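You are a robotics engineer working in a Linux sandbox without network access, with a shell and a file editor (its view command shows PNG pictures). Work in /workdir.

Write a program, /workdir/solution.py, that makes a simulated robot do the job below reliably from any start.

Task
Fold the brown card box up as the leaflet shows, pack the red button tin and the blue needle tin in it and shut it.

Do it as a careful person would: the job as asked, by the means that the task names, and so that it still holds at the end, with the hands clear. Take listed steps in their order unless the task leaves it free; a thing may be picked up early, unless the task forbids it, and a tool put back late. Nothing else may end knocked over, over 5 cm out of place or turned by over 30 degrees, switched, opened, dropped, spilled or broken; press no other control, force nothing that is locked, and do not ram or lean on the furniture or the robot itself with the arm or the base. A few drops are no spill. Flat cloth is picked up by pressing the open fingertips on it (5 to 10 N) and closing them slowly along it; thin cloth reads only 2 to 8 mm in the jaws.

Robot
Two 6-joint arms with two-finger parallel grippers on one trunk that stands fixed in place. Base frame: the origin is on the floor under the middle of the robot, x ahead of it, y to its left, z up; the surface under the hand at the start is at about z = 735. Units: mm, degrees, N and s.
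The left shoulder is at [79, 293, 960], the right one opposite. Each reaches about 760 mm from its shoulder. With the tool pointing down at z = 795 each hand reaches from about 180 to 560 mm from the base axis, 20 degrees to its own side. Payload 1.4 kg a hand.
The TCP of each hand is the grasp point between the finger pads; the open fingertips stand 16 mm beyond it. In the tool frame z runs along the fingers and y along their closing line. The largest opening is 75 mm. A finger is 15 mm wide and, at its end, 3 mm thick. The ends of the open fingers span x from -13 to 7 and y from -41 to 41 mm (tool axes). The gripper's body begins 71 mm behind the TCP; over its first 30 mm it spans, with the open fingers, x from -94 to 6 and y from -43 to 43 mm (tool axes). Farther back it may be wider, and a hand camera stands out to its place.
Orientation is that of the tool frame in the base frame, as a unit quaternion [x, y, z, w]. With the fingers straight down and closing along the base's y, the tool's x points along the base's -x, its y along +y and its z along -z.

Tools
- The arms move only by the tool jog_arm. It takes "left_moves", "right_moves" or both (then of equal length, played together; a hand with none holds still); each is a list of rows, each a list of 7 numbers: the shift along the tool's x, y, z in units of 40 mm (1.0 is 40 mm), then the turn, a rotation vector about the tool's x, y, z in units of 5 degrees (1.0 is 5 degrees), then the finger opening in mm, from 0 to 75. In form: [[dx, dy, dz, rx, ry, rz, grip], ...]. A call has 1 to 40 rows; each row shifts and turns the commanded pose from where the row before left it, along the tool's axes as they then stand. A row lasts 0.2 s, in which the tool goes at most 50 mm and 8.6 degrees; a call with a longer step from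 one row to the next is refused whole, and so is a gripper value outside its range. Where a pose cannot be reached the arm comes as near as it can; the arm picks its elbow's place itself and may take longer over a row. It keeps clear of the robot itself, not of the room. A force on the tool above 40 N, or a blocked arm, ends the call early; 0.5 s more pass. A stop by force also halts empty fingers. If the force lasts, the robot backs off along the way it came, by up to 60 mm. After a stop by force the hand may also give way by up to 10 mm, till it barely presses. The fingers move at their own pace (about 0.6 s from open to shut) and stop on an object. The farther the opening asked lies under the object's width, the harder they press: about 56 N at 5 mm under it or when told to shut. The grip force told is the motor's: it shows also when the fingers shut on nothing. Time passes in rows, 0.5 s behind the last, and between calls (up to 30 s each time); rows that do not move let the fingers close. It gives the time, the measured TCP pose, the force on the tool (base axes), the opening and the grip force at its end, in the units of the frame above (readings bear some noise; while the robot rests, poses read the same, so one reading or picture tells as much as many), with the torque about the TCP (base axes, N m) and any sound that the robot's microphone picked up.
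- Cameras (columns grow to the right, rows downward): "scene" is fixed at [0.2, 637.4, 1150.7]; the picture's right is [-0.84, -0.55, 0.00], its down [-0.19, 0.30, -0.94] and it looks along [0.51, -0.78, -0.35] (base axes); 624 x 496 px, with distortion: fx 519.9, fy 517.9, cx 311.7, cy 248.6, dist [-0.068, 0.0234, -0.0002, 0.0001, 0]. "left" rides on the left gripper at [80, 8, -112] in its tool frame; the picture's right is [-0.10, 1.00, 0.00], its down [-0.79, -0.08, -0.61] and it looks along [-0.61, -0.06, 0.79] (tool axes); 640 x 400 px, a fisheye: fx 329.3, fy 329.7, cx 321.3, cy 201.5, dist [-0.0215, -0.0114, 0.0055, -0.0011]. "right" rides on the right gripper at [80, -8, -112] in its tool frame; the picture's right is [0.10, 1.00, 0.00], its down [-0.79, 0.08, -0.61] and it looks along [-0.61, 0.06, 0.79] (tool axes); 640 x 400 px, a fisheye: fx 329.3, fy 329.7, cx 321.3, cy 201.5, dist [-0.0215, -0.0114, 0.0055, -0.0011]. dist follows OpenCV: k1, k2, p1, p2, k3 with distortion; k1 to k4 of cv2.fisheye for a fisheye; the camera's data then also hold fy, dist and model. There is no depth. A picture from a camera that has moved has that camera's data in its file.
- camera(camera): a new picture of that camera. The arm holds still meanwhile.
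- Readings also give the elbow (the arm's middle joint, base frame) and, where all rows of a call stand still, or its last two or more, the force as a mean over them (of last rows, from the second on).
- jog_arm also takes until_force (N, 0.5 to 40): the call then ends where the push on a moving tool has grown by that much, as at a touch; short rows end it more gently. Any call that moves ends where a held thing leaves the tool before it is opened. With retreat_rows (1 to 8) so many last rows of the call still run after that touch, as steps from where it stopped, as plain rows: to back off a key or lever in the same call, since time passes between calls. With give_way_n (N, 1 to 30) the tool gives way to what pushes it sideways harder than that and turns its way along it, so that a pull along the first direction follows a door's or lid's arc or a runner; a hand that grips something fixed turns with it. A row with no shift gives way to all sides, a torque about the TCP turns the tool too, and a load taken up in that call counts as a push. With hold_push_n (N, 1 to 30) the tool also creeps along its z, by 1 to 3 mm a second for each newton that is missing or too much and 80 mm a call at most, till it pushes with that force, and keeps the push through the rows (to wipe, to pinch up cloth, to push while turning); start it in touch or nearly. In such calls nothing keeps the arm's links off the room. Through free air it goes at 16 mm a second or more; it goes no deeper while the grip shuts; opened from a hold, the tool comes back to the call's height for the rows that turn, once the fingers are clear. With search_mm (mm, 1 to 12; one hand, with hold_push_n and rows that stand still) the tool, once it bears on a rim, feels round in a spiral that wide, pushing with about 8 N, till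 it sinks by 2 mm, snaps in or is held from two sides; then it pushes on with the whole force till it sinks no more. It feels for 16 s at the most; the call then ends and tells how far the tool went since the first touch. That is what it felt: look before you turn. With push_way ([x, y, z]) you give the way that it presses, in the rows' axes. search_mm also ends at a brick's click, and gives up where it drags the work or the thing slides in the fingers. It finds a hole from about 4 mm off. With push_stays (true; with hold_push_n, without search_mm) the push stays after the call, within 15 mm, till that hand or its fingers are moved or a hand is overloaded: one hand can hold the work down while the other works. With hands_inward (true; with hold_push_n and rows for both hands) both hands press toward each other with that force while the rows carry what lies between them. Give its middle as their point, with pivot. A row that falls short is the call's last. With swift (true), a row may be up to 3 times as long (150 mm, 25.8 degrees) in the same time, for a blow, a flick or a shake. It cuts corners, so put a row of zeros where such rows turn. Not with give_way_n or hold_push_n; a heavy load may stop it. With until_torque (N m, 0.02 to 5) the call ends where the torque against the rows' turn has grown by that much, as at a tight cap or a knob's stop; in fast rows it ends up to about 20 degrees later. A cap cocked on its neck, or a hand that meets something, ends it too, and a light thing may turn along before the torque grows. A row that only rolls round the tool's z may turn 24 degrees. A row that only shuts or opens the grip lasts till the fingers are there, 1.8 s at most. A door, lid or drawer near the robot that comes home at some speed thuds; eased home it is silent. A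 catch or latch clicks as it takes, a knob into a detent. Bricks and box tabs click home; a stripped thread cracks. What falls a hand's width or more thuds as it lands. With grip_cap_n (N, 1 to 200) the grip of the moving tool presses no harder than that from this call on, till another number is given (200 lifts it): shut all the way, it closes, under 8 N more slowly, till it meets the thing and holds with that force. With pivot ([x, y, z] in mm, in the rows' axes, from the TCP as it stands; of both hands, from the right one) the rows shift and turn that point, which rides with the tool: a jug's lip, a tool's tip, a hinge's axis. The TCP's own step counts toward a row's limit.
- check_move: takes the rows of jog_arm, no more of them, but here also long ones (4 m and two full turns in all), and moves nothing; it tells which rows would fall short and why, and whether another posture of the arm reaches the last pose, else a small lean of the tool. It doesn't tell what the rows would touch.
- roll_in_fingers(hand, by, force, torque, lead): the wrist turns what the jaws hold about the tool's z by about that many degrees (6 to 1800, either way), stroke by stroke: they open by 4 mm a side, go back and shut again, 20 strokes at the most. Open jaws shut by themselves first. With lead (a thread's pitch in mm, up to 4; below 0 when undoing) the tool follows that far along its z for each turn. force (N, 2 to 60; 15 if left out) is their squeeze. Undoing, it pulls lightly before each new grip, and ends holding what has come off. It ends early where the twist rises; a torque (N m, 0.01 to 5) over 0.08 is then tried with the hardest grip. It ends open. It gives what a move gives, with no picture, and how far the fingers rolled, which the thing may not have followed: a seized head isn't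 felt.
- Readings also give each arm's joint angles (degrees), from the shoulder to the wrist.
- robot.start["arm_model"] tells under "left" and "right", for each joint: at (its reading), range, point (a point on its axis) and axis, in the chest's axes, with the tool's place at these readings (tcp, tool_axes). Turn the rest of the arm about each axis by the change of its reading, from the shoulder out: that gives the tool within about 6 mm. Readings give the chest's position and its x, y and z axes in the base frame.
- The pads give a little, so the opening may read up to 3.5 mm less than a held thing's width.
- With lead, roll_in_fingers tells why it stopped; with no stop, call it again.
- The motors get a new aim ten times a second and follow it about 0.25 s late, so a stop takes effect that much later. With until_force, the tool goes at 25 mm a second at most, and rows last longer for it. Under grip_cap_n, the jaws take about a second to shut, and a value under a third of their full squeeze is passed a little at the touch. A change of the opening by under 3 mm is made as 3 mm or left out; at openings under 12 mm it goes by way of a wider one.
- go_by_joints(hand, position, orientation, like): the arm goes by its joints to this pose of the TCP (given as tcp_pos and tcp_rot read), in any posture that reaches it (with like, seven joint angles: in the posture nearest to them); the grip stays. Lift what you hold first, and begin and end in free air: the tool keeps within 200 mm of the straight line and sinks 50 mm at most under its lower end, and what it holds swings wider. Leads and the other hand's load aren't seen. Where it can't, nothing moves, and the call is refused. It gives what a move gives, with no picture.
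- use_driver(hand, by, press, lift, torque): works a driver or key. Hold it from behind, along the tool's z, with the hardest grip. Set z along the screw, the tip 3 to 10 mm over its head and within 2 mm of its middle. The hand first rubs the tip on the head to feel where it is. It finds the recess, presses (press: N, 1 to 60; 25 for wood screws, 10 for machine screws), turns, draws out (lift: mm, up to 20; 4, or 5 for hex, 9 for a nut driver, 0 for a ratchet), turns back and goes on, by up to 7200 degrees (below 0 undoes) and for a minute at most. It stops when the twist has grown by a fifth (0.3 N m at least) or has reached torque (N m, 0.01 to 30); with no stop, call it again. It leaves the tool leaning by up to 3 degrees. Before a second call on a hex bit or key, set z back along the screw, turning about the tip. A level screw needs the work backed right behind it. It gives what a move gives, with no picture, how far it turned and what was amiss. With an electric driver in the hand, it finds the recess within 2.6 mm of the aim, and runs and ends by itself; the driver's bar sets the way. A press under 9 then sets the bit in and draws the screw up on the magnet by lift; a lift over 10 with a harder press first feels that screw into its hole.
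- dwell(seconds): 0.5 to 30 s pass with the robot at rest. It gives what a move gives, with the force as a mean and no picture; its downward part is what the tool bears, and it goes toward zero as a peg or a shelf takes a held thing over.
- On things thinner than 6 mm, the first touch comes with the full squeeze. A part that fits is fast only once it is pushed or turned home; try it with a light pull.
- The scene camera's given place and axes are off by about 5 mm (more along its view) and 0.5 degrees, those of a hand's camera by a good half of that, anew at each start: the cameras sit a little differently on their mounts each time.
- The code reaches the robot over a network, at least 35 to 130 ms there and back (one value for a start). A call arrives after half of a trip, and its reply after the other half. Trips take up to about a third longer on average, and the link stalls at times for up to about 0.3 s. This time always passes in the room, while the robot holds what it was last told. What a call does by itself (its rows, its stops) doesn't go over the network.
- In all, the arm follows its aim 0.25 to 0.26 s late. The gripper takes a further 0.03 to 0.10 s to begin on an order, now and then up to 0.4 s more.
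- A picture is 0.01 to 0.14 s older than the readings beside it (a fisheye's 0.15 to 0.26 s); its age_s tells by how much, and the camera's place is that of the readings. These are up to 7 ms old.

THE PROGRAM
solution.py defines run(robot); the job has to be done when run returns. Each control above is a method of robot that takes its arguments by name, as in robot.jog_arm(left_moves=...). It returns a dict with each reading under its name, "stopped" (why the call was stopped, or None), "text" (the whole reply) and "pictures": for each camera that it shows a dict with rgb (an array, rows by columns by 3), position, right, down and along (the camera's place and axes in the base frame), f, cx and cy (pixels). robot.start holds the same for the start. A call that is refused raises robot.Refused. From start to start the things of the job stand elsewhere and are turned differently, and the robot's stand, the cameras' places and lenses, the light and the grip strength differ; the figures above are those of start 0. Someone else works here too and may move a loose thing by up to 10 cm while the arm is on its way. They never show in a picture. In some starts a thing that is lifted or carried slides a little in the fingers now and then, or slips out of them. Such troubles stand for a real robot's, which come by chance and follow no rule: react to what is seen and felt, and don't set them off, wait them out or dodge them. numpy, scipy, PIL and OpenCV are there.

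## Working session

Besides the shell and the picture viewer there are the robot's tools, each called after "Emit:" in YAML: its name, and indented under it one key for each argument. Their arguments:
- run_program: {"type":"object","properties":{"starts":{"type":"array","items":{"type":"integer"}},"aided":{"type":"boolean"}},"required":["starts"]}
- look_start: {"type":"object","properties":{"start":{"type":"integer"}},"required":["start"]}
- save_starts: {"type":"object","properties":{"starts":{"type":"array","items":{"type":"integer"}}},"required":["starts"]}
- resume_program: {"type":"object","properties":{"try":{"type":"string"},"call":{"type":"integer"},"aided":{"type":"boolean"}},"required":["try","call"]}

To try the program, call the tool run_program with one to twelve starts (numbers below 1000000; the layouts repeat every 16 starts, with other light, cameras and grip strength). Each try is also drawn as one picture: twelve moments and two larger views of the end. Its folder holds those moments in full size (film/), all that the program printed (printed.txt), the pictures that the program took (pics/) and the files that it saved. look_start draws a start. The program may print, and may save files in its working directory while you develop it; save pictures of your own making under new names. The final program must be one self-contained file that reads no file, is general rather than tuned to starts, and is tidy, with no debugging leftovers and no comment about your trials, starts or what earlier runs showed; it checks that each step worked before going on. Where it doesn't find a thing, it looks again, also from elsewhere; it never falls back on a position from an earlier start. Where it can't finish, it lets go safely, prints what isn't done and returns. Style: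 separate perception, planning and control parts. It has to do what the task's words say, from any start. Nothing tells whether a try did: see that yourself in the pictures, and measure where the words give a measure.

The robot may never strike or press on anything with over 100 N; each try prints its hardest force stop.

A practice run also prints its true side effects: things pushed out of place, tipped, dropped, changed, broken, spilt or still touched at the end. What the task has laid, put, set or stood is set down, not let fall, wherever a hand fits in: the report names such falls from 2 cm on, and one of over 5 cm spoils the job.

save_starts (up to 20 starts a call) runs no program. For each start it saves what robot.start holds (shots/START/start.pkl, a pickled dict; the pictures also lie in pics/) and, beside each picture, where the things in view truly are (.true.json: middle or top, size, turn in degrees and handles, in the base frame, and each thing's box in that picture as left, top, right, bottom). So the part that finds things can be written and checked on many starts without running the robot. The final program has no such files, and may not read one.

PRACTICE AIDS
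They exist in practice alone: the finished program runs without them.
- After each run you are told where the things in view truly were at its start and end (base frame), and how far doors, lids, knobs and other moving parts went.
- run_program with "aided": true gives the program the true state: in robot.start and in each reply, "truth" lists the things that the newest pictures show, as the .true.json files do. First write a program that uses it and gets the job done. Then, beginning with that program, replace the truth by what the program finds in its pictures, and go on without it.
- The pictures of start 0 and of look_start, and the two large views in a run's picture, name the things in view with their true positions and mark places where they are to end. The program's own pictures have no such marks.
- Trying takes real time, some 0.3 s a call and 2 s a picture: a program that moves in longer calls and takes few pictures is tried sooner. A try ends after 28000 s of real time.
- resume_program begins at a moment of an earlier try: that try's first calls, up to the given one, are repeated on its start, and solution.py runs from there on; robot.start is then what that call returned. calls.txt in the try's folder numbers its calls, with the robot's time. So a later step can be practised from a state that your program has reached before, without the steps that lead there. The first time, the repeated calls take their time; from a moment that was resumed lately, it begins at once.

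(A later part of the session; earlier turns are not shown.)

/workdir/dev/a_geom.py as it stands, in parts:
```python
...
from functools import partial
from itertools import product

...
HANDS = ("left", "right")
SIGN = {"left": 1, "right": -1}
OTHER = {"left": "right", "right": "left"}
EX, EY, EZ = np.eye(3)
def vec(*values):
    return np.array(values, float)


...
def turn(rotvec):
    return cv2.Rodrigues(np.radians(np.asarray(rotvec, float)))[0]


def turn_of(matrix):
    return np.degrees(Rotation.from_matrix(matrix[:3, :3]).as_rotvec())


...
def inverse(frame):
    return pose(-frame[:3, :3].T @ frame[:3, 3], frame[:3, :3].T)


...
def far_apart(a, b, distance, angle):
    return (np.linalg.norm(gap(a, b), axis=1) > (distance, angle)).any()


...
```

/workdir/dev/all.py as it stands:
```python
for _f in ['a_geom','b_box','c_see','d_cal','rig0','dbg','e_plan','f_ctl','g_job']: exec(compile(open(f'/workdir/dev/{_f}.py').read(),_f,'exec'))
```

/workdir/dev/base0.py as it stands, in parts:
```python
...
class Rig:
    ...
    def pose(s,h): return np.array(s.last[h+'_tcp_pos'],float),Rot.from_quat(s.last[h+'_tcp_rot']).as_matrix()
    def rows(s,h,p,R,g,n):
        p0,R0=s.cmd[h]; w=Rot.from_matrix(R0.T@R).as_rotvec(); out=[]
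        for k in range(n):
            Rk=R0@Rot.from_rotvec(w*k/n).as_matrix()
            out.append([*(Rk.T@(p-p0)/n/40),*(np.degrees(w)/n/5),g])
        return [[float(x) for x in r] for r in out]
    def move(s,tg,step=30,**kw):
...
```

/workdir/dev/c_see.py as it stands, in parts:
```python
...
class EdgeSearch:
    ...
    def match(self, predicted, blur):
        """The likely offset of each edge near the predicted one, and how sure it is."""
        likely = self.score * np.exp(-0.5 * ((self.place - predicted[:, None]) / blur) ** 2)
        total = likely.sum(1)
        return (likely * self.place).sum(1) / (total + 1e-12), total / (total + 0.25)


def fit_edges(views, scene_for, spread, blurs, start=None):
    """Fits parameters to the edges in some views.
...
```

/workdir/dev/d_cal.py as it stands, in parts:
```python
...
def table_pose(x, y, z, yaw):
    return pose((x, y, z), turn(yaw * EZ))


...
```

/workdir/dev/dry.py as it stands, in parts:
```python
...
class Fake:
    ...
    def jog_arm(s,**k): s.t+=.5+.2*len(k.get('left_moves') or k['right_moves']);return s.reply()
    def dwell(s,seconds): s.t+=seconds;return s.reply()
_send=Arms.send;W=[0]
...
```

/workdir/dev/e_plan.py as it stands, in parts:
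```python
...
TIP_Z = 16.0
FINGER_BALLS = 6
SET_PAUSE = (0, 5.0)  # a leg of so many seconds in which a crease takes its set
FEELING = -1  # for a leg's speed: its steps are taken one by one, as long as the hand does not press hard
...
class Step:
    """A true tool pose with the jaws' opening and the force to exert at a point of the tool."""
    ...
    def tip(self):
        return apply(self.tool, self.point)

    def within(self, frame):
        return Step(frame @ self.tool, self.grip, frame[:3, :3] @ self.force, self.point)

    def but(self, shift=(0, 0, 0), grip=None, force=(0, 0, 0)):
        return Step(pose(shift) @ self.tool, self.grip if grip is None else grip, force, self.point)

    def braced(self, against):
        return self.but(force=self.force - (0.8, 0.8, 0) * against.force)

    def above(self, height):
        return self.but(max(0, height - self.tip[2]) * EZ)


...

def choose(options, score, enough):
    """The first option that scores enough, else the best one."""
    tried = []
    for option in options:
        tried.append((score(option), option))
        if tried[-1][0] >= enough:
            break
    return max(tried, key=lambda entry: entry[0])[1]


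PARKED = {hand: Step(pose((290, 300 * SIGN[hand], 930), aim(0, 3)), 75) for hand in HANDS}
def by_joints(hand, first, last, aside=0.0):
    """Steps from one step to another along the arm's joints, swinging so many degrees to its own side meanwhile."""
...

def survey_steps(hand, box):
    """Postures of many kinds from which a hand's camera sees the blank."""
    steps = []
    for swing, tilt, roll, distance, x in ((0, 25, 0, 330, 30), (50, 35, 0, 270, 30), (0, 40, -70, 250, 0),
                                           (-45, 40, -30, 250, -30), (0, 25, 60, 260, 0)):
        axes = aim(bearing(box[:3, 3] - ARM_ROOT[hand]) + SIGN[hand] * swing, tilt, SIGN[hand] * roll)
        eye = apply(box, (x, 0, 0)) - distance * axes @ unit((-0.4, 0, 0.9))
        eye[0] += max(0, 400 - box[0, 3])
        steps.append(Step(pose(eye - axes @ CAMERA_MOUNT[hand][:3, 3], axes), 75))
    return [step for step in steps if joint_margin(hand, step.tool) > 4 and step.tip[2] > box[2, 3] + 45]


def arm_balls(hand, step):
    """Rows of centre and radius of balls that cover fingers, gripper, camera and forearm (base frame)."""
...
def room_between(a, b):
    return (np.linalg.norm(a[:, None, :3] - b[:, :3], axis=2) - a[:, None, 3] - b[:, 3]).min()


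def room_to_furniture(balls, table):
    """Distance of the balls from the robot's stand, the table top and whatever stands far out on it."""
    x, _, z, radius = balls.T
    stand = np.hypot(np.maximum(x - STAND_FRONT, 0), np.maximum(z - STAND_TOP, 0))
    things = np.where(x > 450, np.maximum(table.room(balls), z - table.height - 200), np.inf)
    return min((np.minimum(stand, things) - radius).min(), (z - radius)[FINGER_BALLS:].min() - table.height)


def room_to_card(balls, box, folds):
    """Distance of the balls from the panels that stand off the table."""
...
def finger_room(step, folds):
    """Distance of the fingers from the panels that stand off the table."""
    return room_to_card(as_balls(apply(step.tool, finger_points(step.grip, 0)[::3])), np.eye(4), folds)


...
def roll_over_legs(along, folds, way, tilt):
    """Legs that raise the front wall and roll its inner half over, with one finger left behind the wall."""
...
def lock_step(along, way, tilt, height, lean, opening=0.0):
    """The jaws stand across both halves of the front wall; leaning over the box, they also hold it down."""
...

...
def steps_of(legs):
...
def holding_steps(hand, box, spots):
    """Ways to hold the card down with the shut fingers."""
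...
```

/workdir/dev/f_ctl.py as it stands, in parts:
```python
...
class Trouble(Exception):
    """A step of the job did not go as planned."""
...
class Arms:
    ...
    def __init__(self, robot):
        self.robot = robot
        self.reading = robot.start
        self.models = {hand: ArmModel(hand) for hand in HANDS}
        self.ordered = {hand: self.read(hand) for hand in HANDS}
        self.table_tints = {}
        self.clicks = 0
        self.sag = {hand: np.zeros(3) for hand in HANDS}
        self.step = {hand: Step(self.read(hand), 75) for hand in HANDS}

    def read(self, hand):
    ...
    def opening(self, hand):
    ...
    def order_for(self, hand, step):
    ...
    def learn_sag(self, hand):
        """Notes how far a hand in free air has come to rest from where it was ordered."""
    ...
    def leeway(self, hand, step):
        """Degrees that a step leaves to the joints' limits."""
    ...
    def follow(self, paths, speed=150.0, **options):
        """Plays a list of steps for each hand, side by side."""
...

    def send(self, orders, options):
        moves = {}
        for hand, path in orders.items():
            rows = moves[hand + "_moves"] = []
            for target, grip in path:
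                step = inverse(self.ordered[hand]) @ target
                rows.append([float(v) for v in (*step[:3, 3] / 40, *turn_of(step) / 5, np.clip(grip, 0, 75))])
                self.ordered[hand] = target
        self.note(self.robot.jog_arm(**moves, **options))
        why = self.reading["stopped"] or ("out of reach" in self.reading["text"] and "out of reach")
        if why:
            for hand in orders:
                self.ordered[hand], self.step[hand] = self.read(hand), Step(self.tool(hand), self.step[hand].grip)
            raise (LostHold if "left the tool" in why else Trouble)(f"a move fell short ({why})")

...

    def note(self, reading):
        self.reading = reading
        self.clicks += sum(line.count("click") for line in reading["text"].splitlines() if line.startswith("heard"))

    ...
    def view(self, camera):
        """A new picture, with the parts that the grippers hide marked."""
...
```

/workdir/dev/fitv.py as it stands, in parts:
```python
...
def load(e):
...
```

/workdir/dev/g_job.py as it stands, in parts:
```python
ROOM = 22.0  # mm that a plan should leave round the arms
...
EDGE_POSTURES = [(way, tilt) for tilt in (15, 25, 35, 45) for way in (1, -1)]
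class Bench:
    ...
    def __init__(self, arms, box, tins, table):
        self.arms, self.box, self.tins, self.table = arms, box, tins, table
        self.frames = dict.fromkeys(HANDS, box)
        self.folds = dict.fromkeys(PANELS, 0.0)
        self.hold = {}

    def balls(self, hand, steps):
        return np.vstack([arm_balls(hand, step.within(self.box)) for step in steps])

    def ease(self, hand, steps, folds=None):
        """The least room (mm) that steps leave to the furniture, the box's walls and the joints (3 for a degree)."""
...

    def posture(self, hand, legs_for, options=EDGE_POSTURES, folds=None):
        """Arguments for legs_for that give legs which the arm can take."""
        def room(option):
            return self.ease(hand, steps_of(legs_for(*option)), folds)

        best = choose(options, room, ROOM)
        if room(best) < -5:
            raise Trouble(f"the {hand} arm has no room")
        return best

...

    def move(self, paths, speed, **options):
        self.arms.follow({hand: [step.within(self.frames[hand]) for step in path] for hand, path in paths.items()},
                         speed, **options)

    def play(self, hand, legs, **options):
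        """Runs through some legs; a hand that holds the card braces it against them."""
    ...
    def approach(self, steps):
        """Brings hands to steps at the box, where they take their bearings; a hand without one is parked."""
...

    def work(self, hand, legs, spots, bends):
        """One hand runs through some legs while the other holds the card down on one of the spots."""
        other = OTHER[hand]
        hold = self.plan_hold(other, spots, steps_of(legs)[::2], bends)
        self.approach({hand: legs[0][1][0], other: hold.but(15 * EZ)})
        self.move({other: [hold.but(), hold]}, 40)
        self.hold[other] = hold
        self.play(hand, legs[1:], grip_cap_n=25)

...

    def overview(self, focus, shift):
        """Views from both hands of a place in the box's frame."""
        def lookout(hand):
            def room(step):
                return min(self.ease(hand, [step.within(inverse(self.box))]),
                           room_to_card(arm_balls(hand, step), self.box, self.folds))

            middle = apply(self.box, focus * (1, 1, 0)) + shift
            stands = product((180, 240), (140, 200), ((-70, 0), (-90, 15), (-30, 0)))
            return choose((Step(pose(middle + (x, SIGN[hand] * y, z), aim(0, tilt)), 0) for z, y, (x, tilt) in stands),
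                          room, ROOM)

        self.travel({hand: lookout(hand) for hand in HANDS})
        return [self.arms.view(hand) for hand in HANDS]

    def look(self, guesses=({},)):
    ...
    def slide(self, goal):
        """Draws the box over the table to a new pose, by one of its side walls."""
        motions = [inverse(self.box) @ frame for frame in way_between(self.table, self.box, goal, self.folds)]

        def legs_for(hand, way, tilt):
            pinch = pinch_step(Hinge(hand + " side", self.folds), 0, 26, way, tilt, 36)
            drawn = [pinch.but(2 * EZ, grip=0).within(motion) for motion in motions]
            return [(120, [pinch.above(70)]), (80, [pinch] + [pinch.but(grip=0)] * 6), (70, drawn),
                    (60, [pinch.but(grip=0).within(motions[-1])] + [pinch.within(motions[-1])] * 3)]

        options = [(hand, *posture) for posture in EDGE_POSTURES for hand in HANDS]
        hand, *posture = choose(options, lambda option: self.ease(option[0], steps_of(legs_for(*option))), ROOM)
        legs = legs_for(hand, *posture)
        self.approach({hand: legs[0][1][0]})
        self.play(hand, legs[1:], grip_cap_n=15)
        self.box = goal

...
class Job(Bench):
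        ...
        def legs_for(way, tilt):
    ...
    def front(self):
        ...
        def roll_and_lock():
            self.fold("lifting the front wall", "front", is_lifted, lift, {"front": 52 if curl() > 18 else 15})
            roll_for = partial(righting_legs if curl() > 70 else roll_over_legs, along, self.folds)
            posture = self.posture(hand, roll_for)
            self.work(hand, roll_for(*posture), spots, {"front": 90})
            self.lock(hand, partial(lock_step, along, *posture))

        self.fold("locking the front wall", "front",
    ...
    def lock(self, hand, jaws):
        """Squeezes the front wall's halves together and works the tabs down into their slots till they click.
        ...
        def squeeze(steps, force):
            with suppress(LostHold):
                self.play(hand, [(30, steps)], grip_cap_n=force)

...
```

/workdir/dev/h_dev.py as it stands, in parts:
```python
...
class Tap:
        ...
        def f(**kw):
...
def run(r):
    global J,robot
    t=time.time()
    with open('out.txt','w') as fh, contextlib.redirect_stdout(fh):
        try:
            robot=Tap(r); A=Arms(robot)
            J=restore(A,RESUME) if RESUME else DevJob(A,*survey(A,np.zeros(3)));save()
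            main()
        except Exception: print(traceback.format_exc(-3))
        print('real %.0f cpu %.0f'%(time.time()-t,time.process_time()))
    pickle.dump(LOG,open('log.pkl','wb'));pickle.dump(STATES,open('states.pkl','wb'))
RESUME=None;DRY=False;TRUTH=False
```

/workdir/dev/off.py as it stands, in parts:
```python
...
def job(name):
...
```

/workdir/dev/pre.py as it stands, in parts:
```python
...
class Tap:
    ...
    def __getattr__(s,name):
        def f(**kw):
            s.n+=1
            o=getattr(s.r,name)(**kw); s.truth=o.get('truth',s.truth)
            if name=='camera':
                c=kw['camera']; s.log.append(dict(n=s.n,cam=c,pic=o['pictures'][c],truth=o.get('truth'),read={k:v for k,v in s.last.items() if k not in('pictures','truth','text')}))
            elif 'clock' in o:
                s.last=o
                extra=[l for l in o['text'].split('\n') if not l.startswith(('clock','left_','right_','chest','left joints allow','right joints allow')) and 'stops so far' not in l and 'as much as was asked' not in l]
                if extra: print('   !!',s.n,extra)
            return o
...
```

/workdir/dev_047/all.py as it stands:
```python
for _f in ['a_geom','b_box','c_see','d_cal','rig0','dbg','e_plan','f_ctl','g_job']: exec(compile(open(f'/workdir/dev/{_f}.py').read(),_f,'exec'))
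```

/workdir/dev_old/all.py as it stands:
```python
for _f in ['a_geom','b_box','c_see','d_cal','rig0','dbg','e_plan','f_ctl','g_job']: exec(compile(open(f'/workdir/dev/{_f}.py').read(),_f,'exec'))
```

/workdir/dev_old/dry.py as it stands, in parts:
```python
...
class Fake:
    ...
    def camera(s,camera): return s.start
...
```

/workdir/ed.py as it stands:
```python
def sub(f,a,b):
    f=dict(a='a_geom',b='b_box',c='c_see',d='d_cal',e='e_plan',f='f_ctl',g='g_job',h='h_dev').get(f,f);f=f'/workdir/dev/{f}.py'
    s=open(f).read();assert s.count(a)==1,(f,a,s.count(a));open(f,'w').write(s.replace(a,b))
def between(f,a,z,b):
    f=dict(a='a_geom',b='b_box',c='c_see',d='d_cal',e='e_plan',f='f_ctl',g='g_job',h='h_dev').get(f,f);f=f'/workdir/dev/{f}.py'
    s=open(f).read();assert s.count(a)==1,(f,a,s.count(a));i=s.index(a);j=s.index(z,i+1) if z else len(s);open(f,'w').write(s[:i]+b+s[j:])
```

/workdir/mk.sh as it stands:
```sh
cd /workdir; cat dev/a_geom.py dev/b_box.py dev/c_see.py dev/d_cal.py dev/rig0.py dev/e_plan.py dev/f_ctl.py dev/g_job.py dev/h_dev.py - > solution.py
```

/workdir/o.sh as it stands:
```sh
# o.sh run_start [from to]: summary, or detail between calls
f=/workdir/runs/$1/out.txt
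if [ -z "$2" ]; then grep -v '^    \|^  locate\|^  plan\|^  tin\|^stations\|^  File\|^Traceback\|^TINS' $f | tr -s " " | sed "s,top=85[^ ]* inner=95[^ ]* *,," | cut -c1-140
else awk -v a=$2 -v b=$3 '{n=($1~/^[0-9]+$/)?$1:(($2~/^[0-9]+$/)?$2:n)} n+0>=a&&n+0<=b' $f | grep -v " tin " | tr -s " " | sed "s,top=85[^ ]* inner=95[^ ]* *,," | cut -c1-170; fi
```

View /tmp/l1.png

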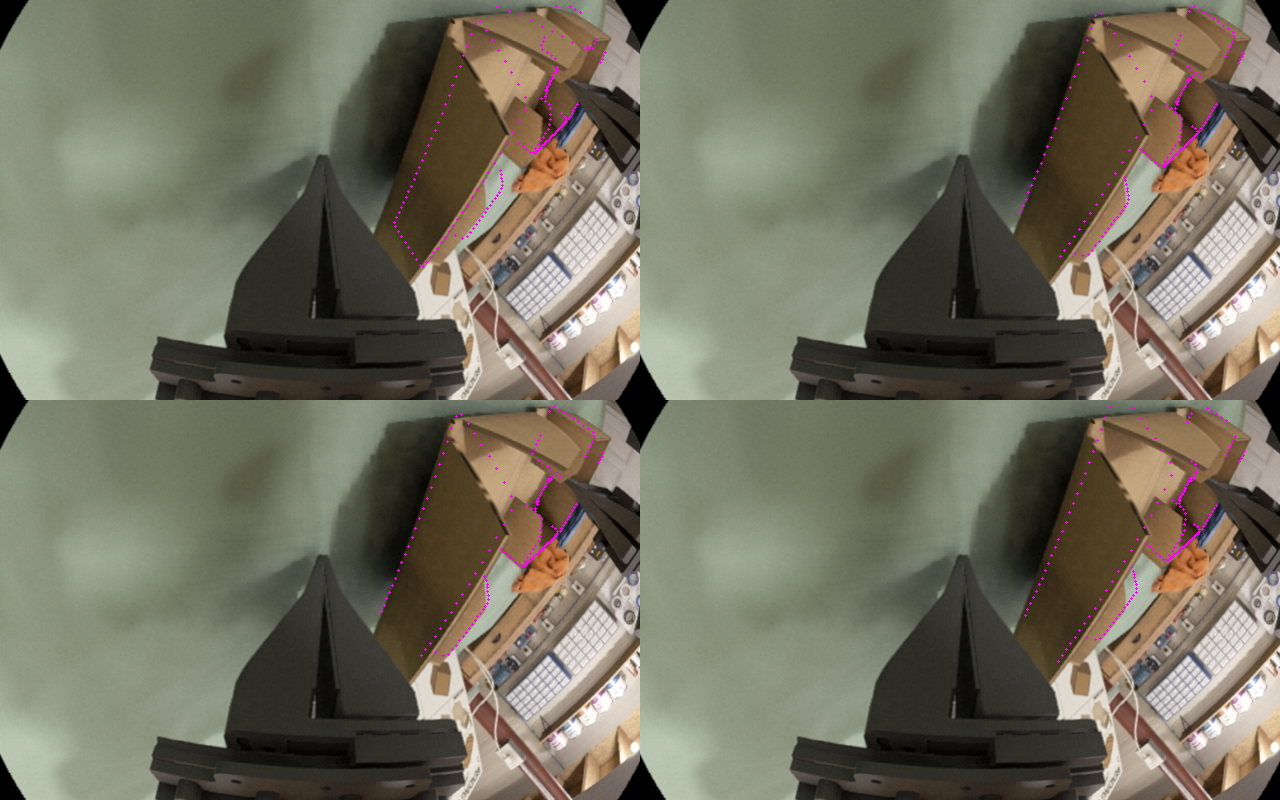

